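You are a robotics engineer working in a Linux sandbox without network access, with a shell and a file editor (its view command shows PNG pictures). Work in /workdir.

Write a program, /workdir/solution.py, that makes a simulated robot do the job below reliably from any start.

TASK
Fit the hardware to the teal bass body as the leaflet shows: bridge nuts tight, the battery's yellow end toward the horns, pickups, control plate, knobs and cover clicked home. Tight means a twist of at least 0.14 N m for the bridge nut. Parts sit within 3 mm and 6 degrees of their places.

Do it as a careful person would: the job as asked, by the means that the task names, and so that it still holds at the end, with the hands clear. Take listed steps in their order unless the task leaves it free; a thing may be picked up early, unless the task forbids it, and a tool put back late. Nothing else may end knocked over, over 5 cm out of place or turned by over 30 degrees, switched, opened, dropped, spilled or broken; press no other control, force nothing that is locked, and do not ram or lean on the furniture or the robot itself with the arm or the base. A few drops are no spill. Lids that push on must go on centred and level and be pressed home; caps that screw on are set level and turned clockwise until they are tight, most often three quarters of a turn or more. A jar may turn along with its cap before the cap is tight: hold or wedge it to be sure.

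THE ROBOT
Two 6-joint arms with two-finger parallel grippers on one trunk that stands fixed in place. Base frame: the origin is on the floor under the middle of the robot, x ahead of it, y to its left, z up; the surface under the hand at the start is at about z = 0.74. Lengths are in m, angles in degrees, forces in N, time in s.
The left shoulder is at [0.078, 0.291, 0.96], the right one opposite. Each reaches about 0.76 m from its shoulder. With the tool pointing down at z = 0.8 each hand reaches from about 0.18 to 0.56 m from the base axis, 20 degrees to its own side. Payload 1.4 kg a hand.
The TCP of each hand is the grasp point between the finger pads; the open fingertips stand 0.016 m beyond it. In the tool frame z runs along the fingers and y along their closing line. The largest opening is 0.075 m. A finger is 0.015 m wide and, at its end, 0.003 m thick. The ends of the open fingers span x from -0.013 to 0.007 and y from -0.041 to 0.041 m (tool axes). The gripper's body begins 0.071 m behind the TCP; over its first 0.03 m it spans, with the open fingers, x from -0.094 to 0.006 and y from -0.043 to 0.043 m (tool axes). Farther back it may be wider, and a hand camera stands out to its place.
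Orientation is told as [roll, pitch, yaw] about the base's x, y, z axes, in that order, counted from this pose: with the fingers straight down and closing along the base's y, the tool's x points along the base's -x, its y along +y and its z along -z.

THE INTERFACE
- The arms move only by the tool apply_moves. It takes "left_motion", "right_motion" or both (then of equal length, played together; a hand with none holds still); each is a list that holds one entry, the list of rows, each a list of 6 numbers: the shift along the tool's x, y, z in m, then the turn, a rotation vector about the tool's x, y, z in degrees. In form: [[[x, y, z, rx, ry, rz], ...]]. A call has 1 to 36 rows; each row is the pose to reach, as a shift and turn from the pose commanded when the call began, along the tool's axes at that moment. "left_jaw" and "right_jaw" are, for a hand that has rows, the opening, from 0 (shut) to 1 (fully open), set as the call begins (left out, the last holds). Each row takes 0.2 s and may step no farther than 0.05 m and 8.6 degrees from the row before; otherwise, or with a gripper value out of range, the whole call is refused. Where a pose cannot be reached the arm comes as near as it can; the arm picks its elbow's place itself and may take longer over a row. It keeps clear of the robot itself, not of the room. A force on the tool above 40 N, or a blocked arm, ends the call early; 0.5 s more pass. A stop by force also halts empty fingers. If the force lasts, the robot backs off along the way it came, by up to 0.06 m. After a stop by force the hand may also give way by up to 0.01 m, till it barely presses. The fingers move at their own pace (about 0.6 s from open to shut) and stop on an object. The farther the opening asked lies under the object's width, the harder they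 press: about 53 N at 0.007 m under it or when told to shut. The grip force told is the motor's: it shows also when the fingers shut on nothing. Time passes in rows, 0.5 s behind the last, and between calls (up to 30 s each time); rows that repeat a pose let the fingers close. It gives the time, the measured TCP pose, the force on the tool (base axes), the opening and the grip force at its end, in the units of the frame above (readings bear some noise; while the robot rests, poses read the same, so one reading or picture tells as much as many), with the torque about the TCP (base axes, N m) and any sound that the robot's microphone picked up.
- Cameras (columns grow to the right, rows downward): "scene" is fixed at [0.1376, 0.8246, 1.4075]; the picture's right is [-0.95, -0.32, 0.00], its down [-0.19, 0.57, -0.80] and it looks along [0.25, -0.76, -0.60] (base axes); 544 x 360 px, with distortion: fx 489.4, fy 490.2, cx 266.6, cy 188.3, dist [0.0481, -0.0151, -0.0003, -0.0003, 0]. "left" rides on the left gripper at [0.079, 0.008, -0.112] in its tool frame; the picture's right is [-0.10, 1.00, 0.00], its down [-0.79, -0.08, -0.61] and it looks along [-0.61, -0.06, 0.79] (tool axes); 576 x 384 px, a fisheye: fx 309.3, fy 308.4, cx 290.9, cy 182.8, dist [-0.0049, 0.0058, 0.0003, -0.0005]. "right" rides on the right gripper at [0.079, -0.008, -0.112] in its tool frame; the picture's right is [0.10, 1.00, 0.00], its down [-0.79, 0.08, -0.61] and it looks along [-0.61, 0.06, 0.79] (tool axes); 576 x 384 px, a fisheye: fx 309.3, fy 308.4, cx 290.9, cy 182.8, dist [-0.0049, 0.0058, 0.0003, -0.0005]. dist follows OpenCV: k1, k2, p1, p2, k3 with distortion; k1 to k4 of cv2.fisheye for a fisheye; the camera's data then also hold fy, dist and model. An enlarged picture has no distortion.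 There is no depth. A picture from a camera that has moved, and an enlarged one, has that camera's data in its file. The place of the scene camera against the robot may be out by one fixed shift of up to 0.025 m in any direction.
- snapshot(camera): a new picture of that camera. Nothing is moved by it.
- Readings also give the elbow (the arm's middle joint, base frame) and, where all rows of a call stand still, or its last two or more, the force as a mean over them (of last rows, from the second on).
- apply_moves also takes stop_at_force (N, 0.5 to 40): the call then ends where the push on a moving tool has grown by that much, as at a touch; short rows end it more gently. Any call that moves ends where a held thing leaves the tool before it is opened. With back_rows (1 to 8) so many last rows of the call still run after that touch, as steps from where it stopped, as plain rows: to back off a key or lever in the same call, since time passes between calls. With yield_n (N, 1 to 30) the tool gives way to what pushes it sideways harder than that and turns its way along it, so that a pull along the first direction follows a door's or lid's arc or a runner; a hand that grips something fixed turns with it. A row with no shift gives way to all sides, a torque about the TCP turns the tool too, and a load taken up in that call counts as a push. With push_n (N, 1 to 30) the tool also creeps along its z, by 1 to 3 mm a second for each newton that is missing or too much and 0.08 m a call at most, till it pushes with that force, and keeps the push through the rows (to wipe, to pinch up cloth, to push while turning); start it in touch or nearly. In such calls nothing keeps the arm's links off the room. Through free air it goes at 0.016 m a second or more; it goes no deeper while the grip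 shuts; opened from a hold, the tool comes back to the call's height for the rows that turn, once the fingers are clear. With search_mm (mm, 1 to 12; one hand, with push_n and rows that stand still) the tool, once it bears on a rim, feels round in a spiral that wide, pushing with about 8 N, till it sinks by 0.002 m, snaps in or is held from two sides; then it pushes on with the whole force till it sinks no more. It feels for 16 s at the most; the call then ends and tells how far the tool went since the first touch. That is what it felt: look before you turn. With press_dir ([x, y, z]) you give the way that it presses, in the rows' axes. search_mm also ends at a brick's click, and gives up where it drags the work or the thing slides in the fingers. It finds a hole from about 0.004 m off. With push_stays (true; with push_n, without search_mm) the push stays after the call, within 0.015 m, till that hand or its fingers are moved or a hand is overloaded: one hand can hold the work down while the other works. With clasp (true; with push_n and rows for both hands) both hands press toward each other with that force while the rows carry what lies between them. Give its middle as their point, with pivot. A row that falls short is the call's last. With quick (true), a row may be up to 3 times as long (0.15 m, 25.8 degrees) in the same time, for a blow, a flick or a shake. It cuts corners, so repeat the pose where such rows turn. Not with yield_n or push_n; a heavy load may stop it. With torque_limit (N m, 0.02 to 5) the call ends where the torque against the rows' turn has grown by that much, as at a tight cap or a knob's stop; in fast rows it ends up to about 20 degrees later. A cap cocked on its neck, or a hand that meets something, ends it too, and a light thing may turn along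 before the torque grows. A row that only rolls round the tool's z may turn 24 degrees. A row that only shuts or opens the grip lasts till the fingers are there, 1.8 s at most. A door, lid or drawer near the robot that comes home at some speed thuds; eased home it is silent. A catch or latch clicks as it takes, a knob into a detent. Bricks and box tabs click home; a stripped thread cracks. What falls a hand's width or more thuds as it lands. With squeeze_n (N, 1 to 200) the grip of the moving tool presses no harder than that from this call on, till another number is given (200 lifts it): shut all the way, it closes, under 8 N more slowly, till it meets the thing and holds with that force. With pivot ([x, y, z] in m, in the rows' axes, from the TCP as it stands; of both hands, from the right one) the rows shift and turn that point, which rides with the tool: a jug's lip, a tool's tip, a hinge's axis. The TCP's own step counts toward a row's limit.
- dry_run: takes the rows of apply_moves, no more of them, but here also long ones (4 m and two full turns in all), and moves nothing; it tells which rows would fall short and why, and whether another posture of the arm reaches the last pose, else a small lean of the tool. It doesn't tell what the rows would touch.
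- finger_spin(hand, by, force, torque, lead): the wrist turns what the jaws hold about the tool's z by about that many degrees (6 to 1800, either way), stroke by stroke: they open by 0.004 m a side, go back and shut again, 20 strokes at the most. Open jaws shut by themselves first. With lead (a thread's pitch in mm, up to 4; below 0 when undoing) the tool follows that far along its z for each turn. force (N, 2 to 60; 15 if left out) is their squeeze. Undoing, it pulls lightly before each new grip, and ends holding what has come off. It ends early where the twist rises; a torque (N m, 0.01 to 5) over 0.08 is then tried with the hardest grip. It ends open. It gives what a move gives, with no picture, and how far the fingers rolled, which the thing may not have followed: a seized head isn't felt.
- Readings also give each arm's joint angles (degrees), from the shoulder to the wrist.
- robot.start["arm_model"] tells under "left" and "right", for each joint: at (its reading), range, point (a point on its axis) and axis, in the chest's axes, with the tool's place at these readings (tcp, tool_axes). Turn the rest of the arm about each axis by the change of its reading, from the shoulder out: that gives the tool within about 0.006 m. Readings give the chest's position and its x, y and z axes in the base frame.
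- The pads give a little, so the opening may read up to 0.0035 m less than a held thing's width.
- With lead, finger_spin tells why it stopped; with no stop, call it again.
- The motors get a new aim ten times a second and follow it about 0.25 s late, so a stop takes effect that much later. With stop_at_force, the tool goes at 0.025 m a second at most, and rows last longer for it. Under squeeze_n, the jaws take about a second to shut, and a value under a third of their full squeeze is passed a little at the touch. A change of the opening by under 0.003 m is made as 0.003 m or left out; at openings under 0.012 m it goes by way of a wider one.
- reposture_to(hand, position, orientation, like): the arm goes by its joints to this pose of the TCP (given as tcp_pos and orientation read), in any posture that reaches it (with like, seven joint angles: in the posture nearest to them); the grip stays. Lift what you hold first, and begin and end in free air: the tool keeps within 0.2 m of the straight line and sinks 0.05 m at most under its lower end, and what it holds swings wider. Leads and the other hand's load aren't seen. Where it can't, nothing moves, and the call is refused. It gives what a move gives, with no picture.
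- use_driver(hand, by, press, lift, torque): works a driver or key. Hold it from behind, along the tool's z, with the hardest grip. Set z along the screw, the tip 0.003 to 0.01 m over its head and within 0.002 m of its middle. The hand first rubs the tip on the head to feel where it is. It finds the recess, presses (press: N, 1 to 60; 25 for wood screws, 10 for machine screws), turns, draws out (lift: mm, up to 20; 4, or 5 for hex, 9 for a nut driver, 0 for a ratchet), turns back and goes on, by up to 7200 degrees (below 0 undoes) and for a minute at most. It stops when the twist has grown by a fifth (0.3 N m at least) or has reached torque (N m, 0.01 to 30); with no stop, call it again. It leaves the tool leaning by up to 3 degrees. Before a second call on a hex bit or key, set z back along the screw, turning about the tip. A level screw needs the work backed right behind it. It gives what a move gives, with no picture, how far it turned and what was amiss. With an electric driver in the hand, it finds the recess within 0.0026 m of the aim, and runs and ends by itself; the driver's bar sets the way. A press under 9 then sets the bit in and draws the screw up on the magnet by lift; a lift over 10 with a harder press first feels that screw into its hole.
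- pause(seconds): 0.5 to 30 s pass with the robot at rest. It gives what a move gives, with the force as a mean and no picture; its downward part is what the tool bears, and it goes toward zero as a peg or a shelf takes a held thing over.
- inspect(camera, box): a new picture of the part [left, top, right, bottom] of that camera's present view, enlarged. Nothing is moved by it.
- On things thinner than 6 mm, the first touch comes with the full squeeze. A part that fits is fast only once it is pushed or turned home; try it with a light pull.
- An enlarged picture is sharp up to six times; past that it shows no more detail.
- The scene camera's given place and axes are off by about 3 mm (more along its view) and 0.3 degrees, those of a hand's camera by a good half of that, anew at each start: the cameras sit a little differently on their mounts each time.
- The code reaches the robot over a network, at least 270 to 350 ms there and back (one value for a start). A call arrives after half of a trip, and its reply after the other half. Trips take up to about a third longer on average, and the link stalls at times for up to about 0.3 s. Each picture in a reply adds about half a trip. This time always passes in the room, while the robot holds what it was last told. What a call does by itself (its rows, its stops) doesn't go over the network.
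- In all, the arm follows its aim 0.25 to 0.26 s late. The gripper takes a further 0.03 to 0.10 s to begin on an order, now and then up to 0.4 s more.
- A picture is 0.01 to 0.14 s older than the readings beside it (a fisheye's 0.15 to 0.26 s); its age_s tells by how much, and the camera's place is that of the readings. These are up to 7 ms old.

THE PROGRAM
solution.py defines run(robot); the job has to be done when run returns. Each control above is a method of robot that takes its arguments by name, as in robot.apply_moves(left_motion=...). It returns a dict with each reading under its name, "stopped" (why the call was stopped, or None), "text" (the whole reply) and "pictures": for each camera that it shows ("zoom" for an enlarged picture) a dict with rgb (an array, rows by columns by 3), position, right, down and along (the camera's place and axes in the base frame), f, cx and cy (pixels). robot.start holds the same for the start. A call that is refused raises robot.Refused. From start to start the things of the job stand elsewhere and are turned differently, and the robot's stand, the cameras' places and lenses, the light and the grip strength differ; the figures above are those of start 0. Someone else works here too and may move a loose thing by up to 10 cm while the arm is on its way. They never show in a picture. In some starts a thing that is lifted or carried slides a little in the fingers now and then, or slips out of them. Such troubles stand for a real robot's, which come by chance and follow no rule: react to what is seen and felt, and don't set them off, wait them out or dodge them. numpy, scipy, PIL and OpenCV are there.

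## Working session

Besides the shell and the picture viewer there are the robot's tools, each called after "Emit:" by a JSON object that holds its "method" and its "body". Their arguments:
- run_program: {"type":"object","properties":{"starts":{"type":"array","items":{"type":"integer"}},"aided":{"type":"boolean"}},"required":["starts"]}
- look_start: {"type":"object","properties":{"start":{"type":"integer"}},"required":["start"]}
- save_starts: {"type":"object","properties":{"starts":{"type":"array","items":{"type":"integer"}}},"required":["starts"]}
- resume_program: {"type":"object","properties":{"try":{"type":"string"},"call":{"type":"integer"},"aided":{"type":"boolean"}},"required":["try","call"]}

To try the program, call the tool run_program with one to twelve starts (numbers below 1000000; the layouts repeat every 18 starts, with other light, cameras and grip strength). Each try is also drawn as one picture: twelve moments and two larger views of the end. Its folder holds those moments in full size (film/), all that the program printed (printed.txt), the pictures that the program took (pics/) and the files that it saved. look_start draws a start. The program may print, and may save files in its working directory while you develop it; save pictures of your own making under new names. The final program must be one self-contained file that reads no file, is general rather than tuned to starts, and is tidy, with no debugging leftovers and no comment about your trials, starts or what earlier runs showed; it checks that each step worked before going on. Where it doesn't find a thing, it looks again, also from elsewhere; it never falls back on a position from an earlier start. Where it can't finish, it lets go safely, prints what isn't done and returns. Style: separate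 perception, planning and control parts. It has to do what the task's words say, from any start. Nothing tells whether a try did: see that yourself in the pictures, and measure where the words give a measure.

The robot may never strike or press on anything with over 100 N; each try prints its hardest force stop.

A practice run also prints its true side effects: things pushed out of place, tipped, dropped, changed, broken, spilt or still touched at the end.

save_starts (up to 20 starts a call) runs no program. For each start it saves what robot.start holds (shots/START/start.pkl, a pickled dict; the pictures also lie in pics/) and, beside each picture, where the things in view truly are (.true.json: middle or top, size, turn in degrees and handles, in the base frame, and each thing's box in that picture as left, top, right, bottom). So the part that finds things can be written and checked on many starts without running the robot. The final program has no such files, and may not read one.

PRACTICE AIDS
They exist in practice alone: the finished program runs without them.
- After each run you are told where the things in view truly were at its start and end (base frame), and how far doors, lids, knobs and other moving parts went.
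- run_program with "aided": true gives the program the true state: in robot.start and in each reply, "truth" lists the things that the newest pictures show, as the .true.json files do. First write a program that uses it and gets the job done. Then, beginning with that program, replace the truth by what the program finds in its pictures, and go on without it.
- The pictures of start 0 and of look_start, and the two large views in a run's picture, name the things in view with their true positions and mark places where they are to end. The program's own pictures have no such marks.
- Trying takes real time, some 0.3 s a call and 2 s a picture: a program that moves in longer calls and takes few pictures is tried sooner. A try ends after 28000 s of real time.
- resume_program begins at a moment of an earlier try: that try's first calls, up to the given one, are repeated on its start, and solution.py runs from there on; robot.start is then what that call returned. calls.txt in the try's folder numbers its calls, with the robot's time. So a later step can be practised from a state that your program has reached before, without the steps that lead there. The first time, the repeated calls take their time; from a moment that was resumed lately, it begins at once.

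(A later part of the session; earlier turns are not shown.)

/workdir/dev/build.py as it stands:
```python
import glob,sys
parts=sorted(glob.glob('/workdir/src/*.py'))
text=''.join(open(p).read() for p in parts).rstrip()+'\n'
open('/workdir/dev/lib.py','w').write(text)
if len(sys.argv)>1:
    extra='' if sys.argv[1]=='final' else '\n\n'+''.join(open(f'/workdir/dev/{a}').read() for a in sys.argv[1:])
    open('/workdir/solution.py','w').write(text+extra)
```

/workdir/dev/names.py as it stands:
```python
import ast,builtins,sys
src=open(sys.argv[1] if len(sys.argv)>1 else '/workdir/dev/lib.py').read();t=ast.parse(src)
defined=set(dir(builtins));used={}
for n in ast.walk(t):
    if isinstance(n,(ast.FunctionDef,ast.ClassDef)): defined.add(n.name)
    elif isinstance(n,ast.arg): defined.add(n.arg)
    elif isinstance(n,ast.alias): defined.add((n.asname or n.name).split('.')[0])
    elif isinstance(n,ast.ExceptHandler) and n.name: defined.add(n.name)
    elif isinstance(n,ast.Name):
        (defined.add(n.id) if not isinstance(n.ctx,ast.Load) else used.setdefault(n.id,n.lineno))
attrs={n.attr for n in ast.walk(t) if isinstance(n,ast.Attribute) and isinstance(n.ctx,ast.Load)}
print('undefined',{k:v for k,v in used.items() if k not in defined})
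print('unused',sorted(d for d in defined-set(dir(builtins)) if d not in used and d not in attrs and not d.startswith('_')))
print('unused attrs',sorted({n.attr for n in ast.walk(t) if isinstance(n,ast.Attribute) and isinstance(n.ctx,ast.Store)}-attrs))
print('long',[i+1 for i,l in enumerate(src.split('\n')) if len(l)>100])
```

View /tmp/a.png

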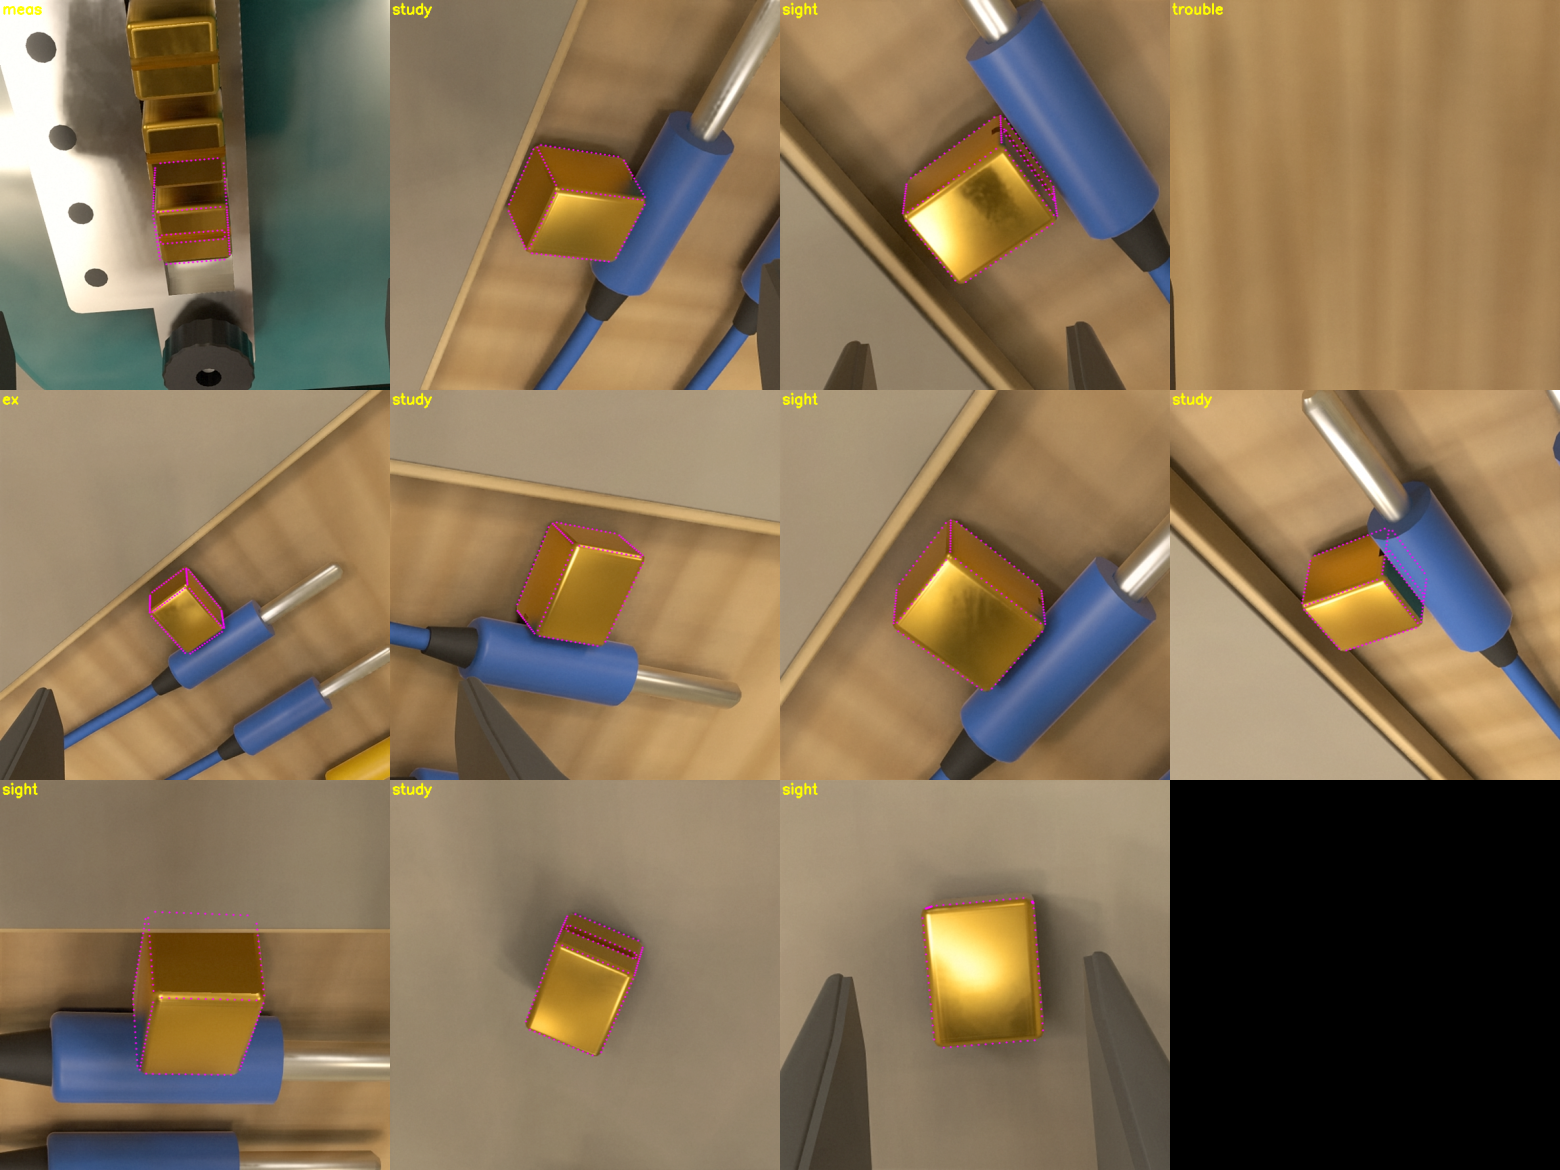

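```bash
cd /workdir && python3 dev/build.py && python3 dev/names.py; wc -l src/*.py
```

```text
undefined {}
unused []
unused attrs []
long []
    27 src/00_head.py
    97 src/10_geometry.py
    92 src/20_arm.py
   189 src/30_shapes.py
    79 src/40_models.py
   168 src/44_parts.py
   227 src/50_views.py
   237 src/54_body.py
   266 src/56_recognise.py
   195 src/57_spot.py
   256 src/60_terrain.py
   405 src/64_grasps.py
   219 src/70_control.py
   317 src/76_bench.py
   481 src/80_handling.py
    82 src/90_job.py
  3337 total
```

```bash
cd /workdir && cat src/80_handling.py
```

```text
# ======================================================================================
# Control: taking parts, setting them down and putting them in
# ======================================================================================

STROKE_STEP, HOP, HOME, CLICK_FORCES = 5, 0.005, 0.0018, (10, 18, 26, 33)


def nearest_twin(kind, seat, pose):
    """The seat, turned as the part may be so that it is nearest to this pose."""
    if kind.round:
        return shift(seat[:3, 3]) @ swing(pose[:3, 2], seat[:3, 2]) @ spin(pose)
    return min(seat @ kind.twins, key=lambda twin: gap(twin, pose)[1])


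class Hold:
    """A part between an arm's fingers; the grip is its pose in the tool's frame."""

    def __init__(self, arm, part, grip, carry):
        self.arm, self.part, self.kind, self.rough = arm, part, part.kind, carry.rough
        self.width = arm.opening if carry.rough else carry.width
        self.way_back = replace(carry, place=arm.tool, grasp=inverse(grip), rest=part.pose)
        self.set_grip(grip)

    def set_grip(self, grip):
        shape = self.kind.shape
        self.grip, self.arm.load = grip, apply(grip, np.vstack([shape.hull, shape.skin[::4]]))

    @property
    def pose(self):
        return self.arm.tool @ self.grip

    @property
    def firm(self):
        least = max(0.005, self.width / 3) if self.rough else self.width - 0.0045
        return least < self.arm.opening < self.width + 0.003

    def move(self, by):
        """Take the part to be so much off from where it was thought to be."""
        self.set_grip(inverse(self.arm.tool) @ shift(by) @ self.pose)

    def tool_for(self, pose):
        return pose @ inverse(self.grip)

    def check(self):
        if not self.firm:
            raise Trouble(f"the {self.kind.name} is not in the fingers as it should be")

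    def refit(self, view, play, blockers=()):
        """See how the part sits, known to so many mm; it may have slid down or swung."""
        self.check()
        tool, pose = self.arm.tool, self.pose
        down = np.r_[upward(tool), 0, 0, 0] * 2.5 * MM
        prior = np.linalg.inv(np.linalg.inv(doubt((play, 0.4, play), (0.5, 3, 0.5), tool))
                              + np.outer(down, down))
        pivot = apply(tool, 0.008 * Z)
        fit = fit_part(self.kind, pose, view, prior, (2, 1.5, 1, 0.7, 0.5), pivot, blockers)
        for slid, swung in product((0, 0.005, 0.01), (0, -12, 12)):
            if fit.support < 0.5:
                guess = (shift(pivot - slid * upward(tool)) @ turn(tool[:3, 1], swung)
                         @ shift(-pivot) @ pose)
                other = fit_part(self.kind, guess, view, prior / 3, (4, 3, 2, 1.5, 1, 0.7, 0.5),
                                 pivot, blockers)
                fit = other if other.support > fit.support + 0.08 else fit
        if fit.support < 0.25:
            raise Trouble(f"the {self.kind.name} does not show in the fingers")
        self.set_grip(inverse(tool) @ fit.pose)
        return fit

    def look(self, play):
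        """Make sure of the part in the fingers; how a pinched one sits is left open."""
        self.check()
        if not self.rough:
            self.refit(self.arm.enlarge(apply(self.pose, self.kind.shape.hull), 0.012), play)

    def lower(self, pose, beyond):
        """Go down gently to this pose of the part, and so much farther as far as it can."""
        self.arm.glide(self.tool_for(shift(0, 0, -beyond) @ pose), stride=0.003, bearing=True)
        self.check()

    def release(self, spare, carried=True):
        """Stop pressing and open the fingers by that much."""
        self.arm.load = None
        self.arm.relax()
        self.arm.set_jaw(self.width + spare, 3)
        if carried:
            self.part.pose = self.pose


class Fitter:
    """Brings one part after another to its seat."""

    def __init__(self, bench):
        self.bench, self.hold, self.stance = bench, None, None

    def plan(self, part, seat):
        """The next carry; the clutter counts for less if there is no safe way otherwise."""
        bench, best, least = self.bench, None, np.inf
        arms = {hand: arm.kinematics for hand, arm in bench.arms.items()}
        for doubted, risk in ((0, 0), (0.005, 1), (0.015, 4), (1, 6)):
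            terrain = bench.room_for(part, doubted)
            for rough in (False, True):
                if least > 5 + risk:
                    carry = (plan_pinch(terrain, arms, part, bench.rng) if rough
                             else plan_carry(terrain, arms, part, seat))
                    if carry and carry.risk + risk + 2 * rough < least:
                        best, least = carry, carry.risk + risk + 2 * rough
        drag = plan_drag(bench.room_for(part, 0.005), arms, part) if least > 7 else None
        return drag if drag and drag.risk < least else best

    def sight(self, arm, part):
        """The pose of a loose part as the hand over it sees it."""
        kind, view = part.kind, arm.enlarge(part.hull, 0.014)
        flat = gap(flattened(kind, part.pose), np.eye(4))[1] < 3
        prior = doubt((4, 4, 1.2), (0.7, 0.7, 5) if flat else (3, 3, 5))
        blockers = [(self.bench.terrain([part], 1), np.eye(4), 0.0)]
        fit = max((fit_part(kind, part.pose, view, prior, spans + (2, 1.5, 1, 0.7), part.centre,
                            blockers) for spans in ((3,), (7, 5, 3))), key=lambda fit: fit.support)
        if fit.support < 0.4:
            part.studied = False
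            raise Trouble(f"the {kind.name} does not lie as it did")
        return fit.pose

    def come_over(self, part, move):
        """Bring the hand close over a part; returns its arm and the move's pick as now seen."""
        bench, self.stance = self.bench, move.pick
        arm, terrain = bench.use(move.hand), bench.terrain(doubted=0.015)
        over = approach(terrain, arm.kinematics, move.pick, move.opening)
        top = layers(part.hull[:, :2], part.hull[:, 2].max())
        aside = vantage(terrain, arm.kinematics, arm.lens, over, top, bench.rng)
        arm.go(terrain, *((over, move.opening) if aside is None else (aside, OPEN)), 0.008)
        seen = self.sight(arm, part)
        if part.kind.round:
            seen = nearest_twin(part.kind, seen, part.pose)
        tool, part.pose = seen @ inverse(part.pose) @ move.pick, seen
        if aside is not None:
            arm.go(terrain, approach(terrain, arm.kinematics, tool, move.opening), move.opening,
                   0.008)
        tips = finger_points(tool[None], FINGER_END, move.opening)[0, :, 2].min()
        above = hovering(tool, max(part.hull[:, 2].max() - tips + 0.005, 0.022))
        arm.glide(above)
        arm.settle_at(above, 0.0012, 2)
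        return arm, tool

    def drag(self, part, drag):
        """Slide a part along under the tips of the closed fingers."""
        arm, tool = self.come_over(part, drag)
        arm.set_jaw(0)
        arm.glide(hovering(tool, -0.003), stride=0.004, bearing=True)
        start, part.studied = arm.tool, False
        moves = shift(np.outer(np.linspace(0, 1, 12), drag.move))
        points = apply(moves, apply(tool @ inverse(drag.pick), drag.point)[None])[:, 0]
        arm.bear_down(start, points[0], 3)
        arm.follow(arm.kinematics.pressing(moves @ start, points, 3), 0.004, bearing=True)
        arm.relax()
        part.pose = shift((arm.tool - start)[:3, 3] * [1, 1, 0]) @ part.pose
        arm.rise(HOVER)

    def take(self, part, carry):
        """Close the fingers on a part, lift it and see how it sits in them."""
        arm, tool = self.come_over(part, carry)
        arm.descend(tool)
        grip = inverse(arm.tool) @ tool @ inverse(carry.grasp)
        arm.set_jaw(0, 3, 200 * part.kind.size + 4 if carry.rough else 200)
        grip = shift(0, -apply(grip, carry.grasp[:3, 3])[1], 0) @ grip
        self.hold, part.studied = Hold(arm, part, grip, carry), False
        self.hold.check()
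        self.bench.loose.remove(part)
        arm.rise(HOVER + 0.005)
        self.hold.look(1.2)

    def let_go(self, spare, note):
        hold, self.hold = self.hold, None
        hold.release(spare)
        note(hold.part)
        hold.arm.rise(HOVER)

    def set_down(self, carry):
        """Put the held part where the carry ends, so that it comes to lie as planned."""
        bench, hold, arm, self.stance = self.bench, self.hold, self.hold.arm, carry.place
        pose = carry.place @ inverse(carry.grasp)
        tool = hold.tool_for(nearest_twin(hold.kind, pose, carry.place @ hold.grip))
        arm.go(bench.terrain(doubted=0.015), arm.kinematics.solve(hovering(tool)), None, 0.008)
        with suppress(Trouble):
            hold.look(0.4)
        hold.check()
        pose = nearest_twin(hold.kind, pose, hold.pose)
        arm.settle_at(hold.tool_for(shift(0, 0, 0.008) @ pose), 0.002, 2)
        for beyond in (0.005, 0.009):
            hold.lower(pose, beyond)
            if (pose - hold.pose)[2, 3] < beyond - 0.003:
                break
        self.let_go(WIDE, bench.loose.append)
        part, ground = hold.part, apply(carry.rest, hold.kind.shape.hull)[:, 2].min()
        part.pose = lay_down(part.kind, flattened(part.kind, part.pose) @ spin(part.pose),
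                             np.r_[part.centre[:2], ground])
        part.studied = not carry.rough

    def see_seat(self, view, kind, number, hidden=()):
        """Where a seat truly is: by the body with all its parts, then by what it is cut into."""
        bench, pivot = self.bench, (self.bench.body @ kind.seat(number))[:3, 3]
        others = [part for part in bench.fitted if part is not bench.seated(kind, number)]
        placed = [(part.kind.shape, part.kind.seat(part.number)) for part in others]
        hidden = [*hidden, *((part.kind.shape, part.pose, 2 * MM) for part in bench.fitted
                             if part not in others)]
        whole = fit_assembly(view, bench.body, placed, pivot, hidden)
        if whole.support < 0.33:
            raise Trouble(f"the seat of the {kind.name} does not show")
        if whole.support > 0.45 and gap(level(whole.pose, BODY_TOP), bench.body)[0] > 0.002:
            bench.settle(whole.pose, bench.mat)
        bearer, place = (kind.host.shape, kind.host.seat(0)) if kind.host else (BODY, np.eye(4))
        hidden += [(shape, whole.pose @ pose, MM) for shape, pose in placed if shape is not bearer]
        hidden += [(BODY_BLOCK, whole.pose, -0.5 * MM)] * (bearer is not BODY)
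        fit = fit_shape(bearer, whole.pose @ place, [view], doubt((0.7, 0.7, 0.4), (0.2, 0.2, 0.5)),
                        (1.5, 1, 0.7, 0.5), pivot, hidden)
        return (fit.pose @ inverse(place) if fit.support > 0.4 else whole.pose) @ kind.seat(number)

    def aim(self, number):
        """The seat, as one picture shows it together with the held part."""
        hold, kind = self.hold, self.hold.kind
        seat = self.bench.body @ kind.seat(number)
        view = hold.arm.enlarge(np.vstack([apply(pose, kind.shape.hull)
                                           for pose in (seat, hold.pose)]), 0.028)
        hold.refit(view, 0.3, [(BODY_BLOCK, self.bench.body, 0.0)]
                   + [(part.kind.shape, part.pose, 0.5 * MM) for part in self.bench.fitted])
        seat = self.see_seat(view, kind, number, [(kind.shape, hold.pose, MM)])
        return nearest_twin(kind, seat, hold.pose), view

    def enter(self, carry, number):
        """Hop the held part onto its seat until it sinks in; returns the seat as last seen."""
        bench, hold, arm, kind = self.bench, self.hold, self.hold.arm, self.hold.kind
        entry, caught = kind.entry * MM, {NUT: 2, KNOB: 8}.get(kind, 3.5) * MM
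        seat = nearest_twin(kind, bench.body @ kind.seat(number), carry.place @ hold.grip)
        terrain, tool = bench.terrain(doubted=0.015), hold.tool_for(shift(0, 0, entry) @ seat)
        arm.go(terrain, approach(terrain, arm.kinematics, tool, arm.opening, arm.load, 0.012), None,
               0.008)
        seat, _ = self.aim(number)
        height = (hold.pose - seat)[2, 3]
        if height > entry + 0.017:
            arm.settle_at(hold.tool_for(shift(0, 0, height) @ seat), 0.001, 3)
        arm.settle_at(hold.tool_for(shift(0, 0, entry + HOP + MM) @ seat), 0.0004, 3)
        seat, _ = self.aim(number)
        drift, unsure = np.zeros(3), False
        for attempt in range(20):
            gauging = unsure or kind is NUT and attempt % 6 == 1  # on the pin's tip, for its height
            aside = (0.0055 * arm.tool[:3, 1] if gauging else
                     0.5 * MM * np.sqrt(max(attempt - 2, 0)) * turn(Z, 137 * attempt)[:3, 0])
            arm.settle_at(hold.tool_for(shift(aside + (entry + HOP) * Z) @ seat), 0.0004, 3)
            hold.lower(shift(aside - drift + entry * Z) @ seat, 0.003)
            arm.bear_down(arm.tool, apply(hold.pose, kind.middle), 4.5)
            landed = (hold.pose - seat)[:3, 3] - aside
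            seat, view = self.aim(number)
            sunk = entry - (hold.pose - seat)[2, 3]
            if sunk > caught and not gauging:
                return seat
            unsure = sunk > 0.0035 and not gauging
            if not unsure:
                drift += 0.4 * landed * [1, 1, 0]
                ray = unit(view.eye - hold.pose[:3, 3])
                hold.move(ray * np.clip(sunk / ray[2], -0.003, 0.003))
            arm.rise(HOP + MM + max(sunk, 0))
        raise Trouble(f"the {kind.name} does not enter its seat")

    def press(self, arm, tool, point, forces):
        """Press with growing force until a click is heard; tells whether it was."""
        link, snaps = self.bench.link, self.bench.link.snaps
        with suppress(Trouble):
            for force in forces:
                if arm.bear_down(tool, point, force)["stopped"] or link.snaps > snaps:
                    break
        arm.relax()
        return link.snaps > snaps

    def insert(self, carry, number):
        """Put the held part into its seat, as deep as the fingers can take it, and let go."""
        bench, hold, arm, kind = self.bench, self.hold, self.hold.arm, self.hold.kind
        snaps, self.stance, hold.part.number = bench.link.snaps, carry.place, number
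        seat = self.enter(carry, number)
        pose = shift(0, 0, (seat - hold.pose)[2, 3] + 0.006 * (kind is NUT)) @ hold.pose
        tool, point = hold.tool_for(pose), apply(pose, kind.middle)
        if kind is NUT or hand_fits(bench.room_for(hold.part, 1), tool[None],
                                    hold.width + RELEASE)[0]:
            hold.lower(pose, 0.004)
            self.press(arm, tool, point, CLICK_FORCES if kind.clicks else (4,))
        else:
            hold.lower(shift(0, 0, kind.let_go * MM) @ pose, 0.0)
        hold.part.fast = kind is not NUT and (bench.link.snaps > snaps or not kind.clicks)
        self.let_go(RELEASE + MM, bench.seat)

    def see_fitted(self, view, part):
        """How far above its seat a view shows a fitted part; None if it does not show it there."""
        kind, bench = part.kind, self.bench
        seat = self.see_seat(view, kind, part.number)
        body = seat @ inverse(kind.seat(part.number))
        blockers = [(BODY_BLOCK, body, 0.0)] + [
            (other.kind.shape, body @ inverse(bench.body) @ other.pose, 0.0)
            for other in bench.fitted if other is not part]
        fits = [fit_shape(kind.shape, shift(0, 0, height) @ seat, [view],
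                          doubt((0.4, 0.4, 3), (1.5, 1.5, 0.7)), (2.5, 2, 1.5, 1, 0.7, 0.5),
                          blockers=blockers) for height in np.arange(0, kind.entry, 3.5) * MM]
        fit = max(fits, key=lambda fit: fit.support - 0.2 * ((seat - fit.pose)[2, 3] > 0.0025))
        colour = colour_match(view, kind, fit.pose, blockers, BODY_TOP + 0.003)
        there = (fit.support > 0.45 and fit.length > kind.size
                 and colour > (0.6 if kind is COVER else 0.25))
        return (fit.pose - seat)[2, 3] if there else None

    def measure(self, arm, part):
        """How far above its seat a fitted part stands, seen by this arm or else from elsewhere."""
        bench, views = self.bench, []
        while len(views) < 3:
            if views or arm is None:
                arm = bench.look_at(part.centre, part.kind.size, views)
            arm.back_off(bench.terrain(doubted=1), 0.003)
            if arm.opening < OPEN - 0.003:
                arm.set_jaw(OPEN)
            views.append(arm.enlarge(part.hull, 0.028))
            height = self.see_fitted(views[-1], part)
            if height is not None:
                return height
        bench.loosen(part)
        raise Trouble(f"the {part.kind.name} is not in its seat")

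    def push_home(self, part):
        """Press on a part that lies in its seat with the tips of the closed fingers."""
        bench, kind = self.bench, part.kind
        terrain = bench.terrain(doubted=1)
        points = apply(part.pose, [(x, 0, 0) for x in ((-0.02, 0.02) if kind is PLATE else (0,))])
        points[:, 2] = terrain.height(points)
        (tools, points), costs = fingertips_at(points), {}
        for hand, arm in bench.arms.items():
            costs[hand] = stance_costs(terrain, arm.kinematics, shift(0, 0, 0.004) @ tools, 0.0)
            fits = np.isfinite(costs[hand])
            costs[hand][fits] += 5 * ~can_press(arm.kinematics, tools[fits], points[fits])
        hand = min(HANDS, key=lambda hand: costs[hand].min())
        best = costs[hand].argmin()
        if not np.isfinite(costs[hand][best]):
            raise Trouble(f"no way to press the {kind.name}")
        arm, tool, point = bench.use(hand), tools[best], points[best]
        bench.shunned.append(tool)
        arm.go(terrain, arm.kinematics.solve(hovering(tool, 0.025)), 0.0, 0.006)
        arm.settle_at(hovering(tool, 0.008), 0.001, 3)
        arm.glide(hovering(tool, -0.003), stride=0.003, bearing=True)
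        part.fast |= self.press(arm, tool, point, CLICK_FORCES if kind.clicks else (8,))
        arm.rise(HOVER)
        return arm

    def turning_ways(self, part, arm, terrain):
        """The tool's poses along the best clockwise stroke on a nut, and how far it turns."""
        best, step = (0, None), STROKE_STEP
        for tilt in np.arange(-30, 46, 7.5):
            tools = (shift(part.pose[:3, 3] + 0.011 * Z) @ turn(Z, -np.arange(0, 720, step))
                     @ turn(Y, tilt) @ DOWN @ shift(0, 0, 0.003 - TIP))
            q = arm.kinematics.solve(tools)
            fits = np.isfinite(stance_costs(terrain, arm.kinematics, tools, 0.0237 + 0.008))
            fits[1:] &= np.abs(np.diff(q, axis=0)).max(1) < 3 * step
            for first in np.flatnonzero(fits[:len(fits) // 2]):
                count = np.cumprod(fits[first:first + 44]).sum()
                if step * (count - 1) - abs(tilt) > best[0]:
                    best = (step * (count - 1) - abs(tilt), tools[first:first + count])
        return best

    def tighten(self, part, height, torque=0.3):
        """Screw a nut down its stud, stroke by stroke, until it takes that twist."""
        bench, width = self.bench, 0.0237
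        terrain = bench.terrain([part], 1)
        ways = {hand: self.turning_ways(part, arm, terrain) for hand, arm in bench.arms.items()}
        hand = max(HANDS, key=lambda hand: ways[hand][0])
        if ways[hand][0] < 15:
            raise Trouble("no room to turn the bridge nut")
        arm, way = bench.use(hand), ways[hand][1]
        arm.go(bench.terrain(doubted=1), arm.kinematics.solve(hovering(way[len(way) // 2])), OPEN,
               0.006)
        view = arm.enlarge(part.hull, 0.028)
        way = shift((self.see_seat(view, NUT, part.number) - part.pose)[:3, 3]) @ way
        arm.set_jaw(width + 0.008)
        arm.settle_at(shift(0, 0, height + 0.018) @ way[len(way) // 2], 0.001, 2)
        back = way[len(way) // 2::-1]
        turned = 0.0
        while turned < 10 * 360:
            lift = shift(0, 0, max(height - turned / 360 * MM, 0))
            arm.follow(arm.kinematics.solve(lift @ back), sweep=8)
            arm.settle_at(lift @ way[0], 0.001, 2)
            arm.set_jaw(0, 3)
            if not 0.019 < arm.opening < 0.026:
                raise Trouble("the bridge nut is not between the fingers")
            before = arm.reading("ft_torque")[2]
            reply = arm.follow(arm.kinematics.solve(lift @ way), sweep=6, bearing=True,
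                               torque_limit=torque)
            tight = reply["stopped"] and self.wring(arm, part, before, torque) > 0.7 * torque
            reached = np.argmin([gap(arm.tool, tool)[1] for tool in way])
            arm.relax()
            arm.set_jaw(width + 0.008)
            if tight:
                part.fast = True
                arm.rise(HOVER)
                return arm
            turned, back = turned + max(reached * STROKE_STEP, 30), way[reached::-1]
        raise Trouble("the bridge nut does not get tight")

    def wring(self, arm, part, before, torque):
        """Turn a gripped nut on by a few degrees, up to that twist; returns the twist felt."""
        start, felt = arm.tool, []
        for degrees in np.arange(2, 15, 1.5):
            tool = shift(part.centre) @ turn(Z, -degrees) @ shift(-part.centre) @ start
            arm.glide(tool, bearing=True, settle=3)
            felt.append(arm.reading("ft_torque")[2] - before)
            if min(felt[-2:]) > torque:
                break
        return np.sort(felt)[-2:].mean()

    def bring(self, kind, number):
        """Put a loose part into that seat, by as many carries as it takes; returns the last arm."""
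        bench = self.bench
        part = bench.seek(kind)
        for _ in range(6):
            if not part.studied:
                bench.study(part)
            carry = self.plan(part, bench.body @ kind.seat(number))
            if not carry:
                raise Trouble(f"no way to take the {kind.name} to its seat")
            if isinstance(carry, Drag):
                self.drag(part, carry)
                continue
            self.take(part, carry)
            if carry.rest is None:
                self.insert(carry, number)
                return bench.arms[carry.hand]
            self.set_down(carry)
        raise Trouble(f"the {kind.name} does not come to lie as it is needed")

    def fit(self, kind, number):
        """Fill a seat, or go on with the part that is in it, and see that the part is home."""
        arm = None if self.bench.seated(kind, number) else self.bring(kind, number)
        part = self.bench.seated(kind, number)
        height = self.measure(arm, part)
        for _ in range(5):
            if height > HOME or not part.fast:
                arm = self.tighten(part, height) if kind is NUT else self.push_home(part)
                height = self.measure(arm, part)
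        part.home = height <= HOME
        if not part.home:
            raise Trouble(f"the {kind.name} does not go home")
        if not part.fast:
            print(f"The {kind.name} is pressed home, but it was not heard to click.")

    def recover(self):
        """After a mishap: put back what is still held, and get both hands open and clear."""
        bench, hold = self.bench, self.hold
        if self.stance is not None:
            bench.shunned.append(self.stance)
        if hold and hold.firm:
            if hold.part in bench.loose:
                bench.loose.remove(hold.part)
            with suppress(Trouble):
                hold.arm.relax()
                hold.arm.back_off(bench.terrain(doubted=1))
                self.set_down(hold.way_back)
                hold.part.studied = False
        if self.hold:
            self.give_up()
        for arm in bench.arms.values():
            with suppress(Trouble):
                arm.relax()
                arm.back_off(bench.terrain(doubted=0.015))
        self.stance = None

    def give_up(self):
        """Open the fingers where they are, after lowering what they may still hold."""
        bench, hold, arm = self.bench, self.hold, self.hold.arm
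        self.hold, taken, held = None, hold.part not in bench.loose, arm.opening > 0.004
        if taken and held:
            hull = apply(hold.pose, hold.kind.shape.hull)
            drop = (hull[:, 2] - bench.terrain(doubted=1).height(hull).clip(TABLE_TOP)).min()
            with suppress(Trouble):
                arm.glide(shift(0, 0, -max(drop, 0)) @ arm.tool, stride=0.006, bearing=True)
        hold.release(max(arm.opening - hold.width, 0) + WIDE, taken)
        if taken and bench.over_seat(hold.part):
            bench.seat(hold.part)
        elif taken:
            (bench.loosen if held else bench.lose)(hold.part)
```

```bash
cd /workdir && cat src/90_job.py
```

```text
# ======================================================================================
# The job
# ======================================================================================

class Job:
    """The steps of the leaflet, each tried again after a mishap."""

    ATTEMPTS = 15

    def __init__(self, robot):
        self.bench = Bench(robot)
        self.fitter = Fitter(self.bench)

    def persist(self, step, *arguments):
        """Do a step; after a mishap clear the hands, look at the body and try again."""
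        self.bench.shunned.clear()
        for attempt in range(1, self.ATTEMPTS + 1):
            try:
                return step(*arguments)
            except Trouble as trouble:
                if self.bench.body is not None:
                    self.fitter.recover()
                if attempt == self.ATTEMPTS:
                    raise
                print(f"Trying again: {trouble}.")
                if self.bench.body is not None:
                    with suppress(Trouble):
                        self.bench.find_body_again()

    def open_seats(self, kind):
        """The seats with no part home in them, from the robot outward as the fingers slant so."""
        bench = self.bench
        done = [part.number for part in bench.fitted if part.kind is kind and part.home]
        return sorted(set(range(len(kind.seats))) - set(done),
                      key=lambda number: (bench.body @ kind.seat(number))[0, 3])

    def prepare(self):
        self.persist(self.bench.set_up)
        self.persist(self.bench.find_parts, self.bench.floor())

    def check_saddles(self):
        """The saddles only stand in their pockets: see that each still does, or put it back."""
        for _ in range(3):
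            before = list(self.bench.fitted)
            for number in range(len(SADDLE.seats)):
                self.persist(self.fitter.fit, SADDLE, number)
            if self.bench.fitted == before:
                break

    def assemble(self):
        for kind in LEAFLET_ORDER:
            while self.open_seats(kind):
                self.persist(self.fitter.fit, kind, self.open_seats(kind)[0])
            if kind in (SADDLE, LEAFLET_ORDER[-1]):
                self.check_saddles()

    def undone(self):
        """The names of the parts that are not known to be home."""
        if self.bench.body is None:
            return [kind.name for kind in LEAFLET_ORDER for _ in kind.seats]
        return [kind.name for kind in LEAFLET_ORDER for _ in self.open_seats(kind)]

    def withdraw(self):
        """Take both hands away from the work."""
        if self.bench.body is not None:
            for arm in self.bench.arms.values():
                with suppress(Trouble):
                    arm.go(self.bench.terrain(), PARKED)


def run(robot):
    job = Job(robot)
    try:
        job.prepare()
        job.assemble()
    except Trouble as trouble:
        print(f"Stopped: {trouble}.")
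    job.withdraw()
    undone = job.undone()
    print("Not done: " + ", ".join(undone) + "." if undone else "All hardware is fitted.")
```

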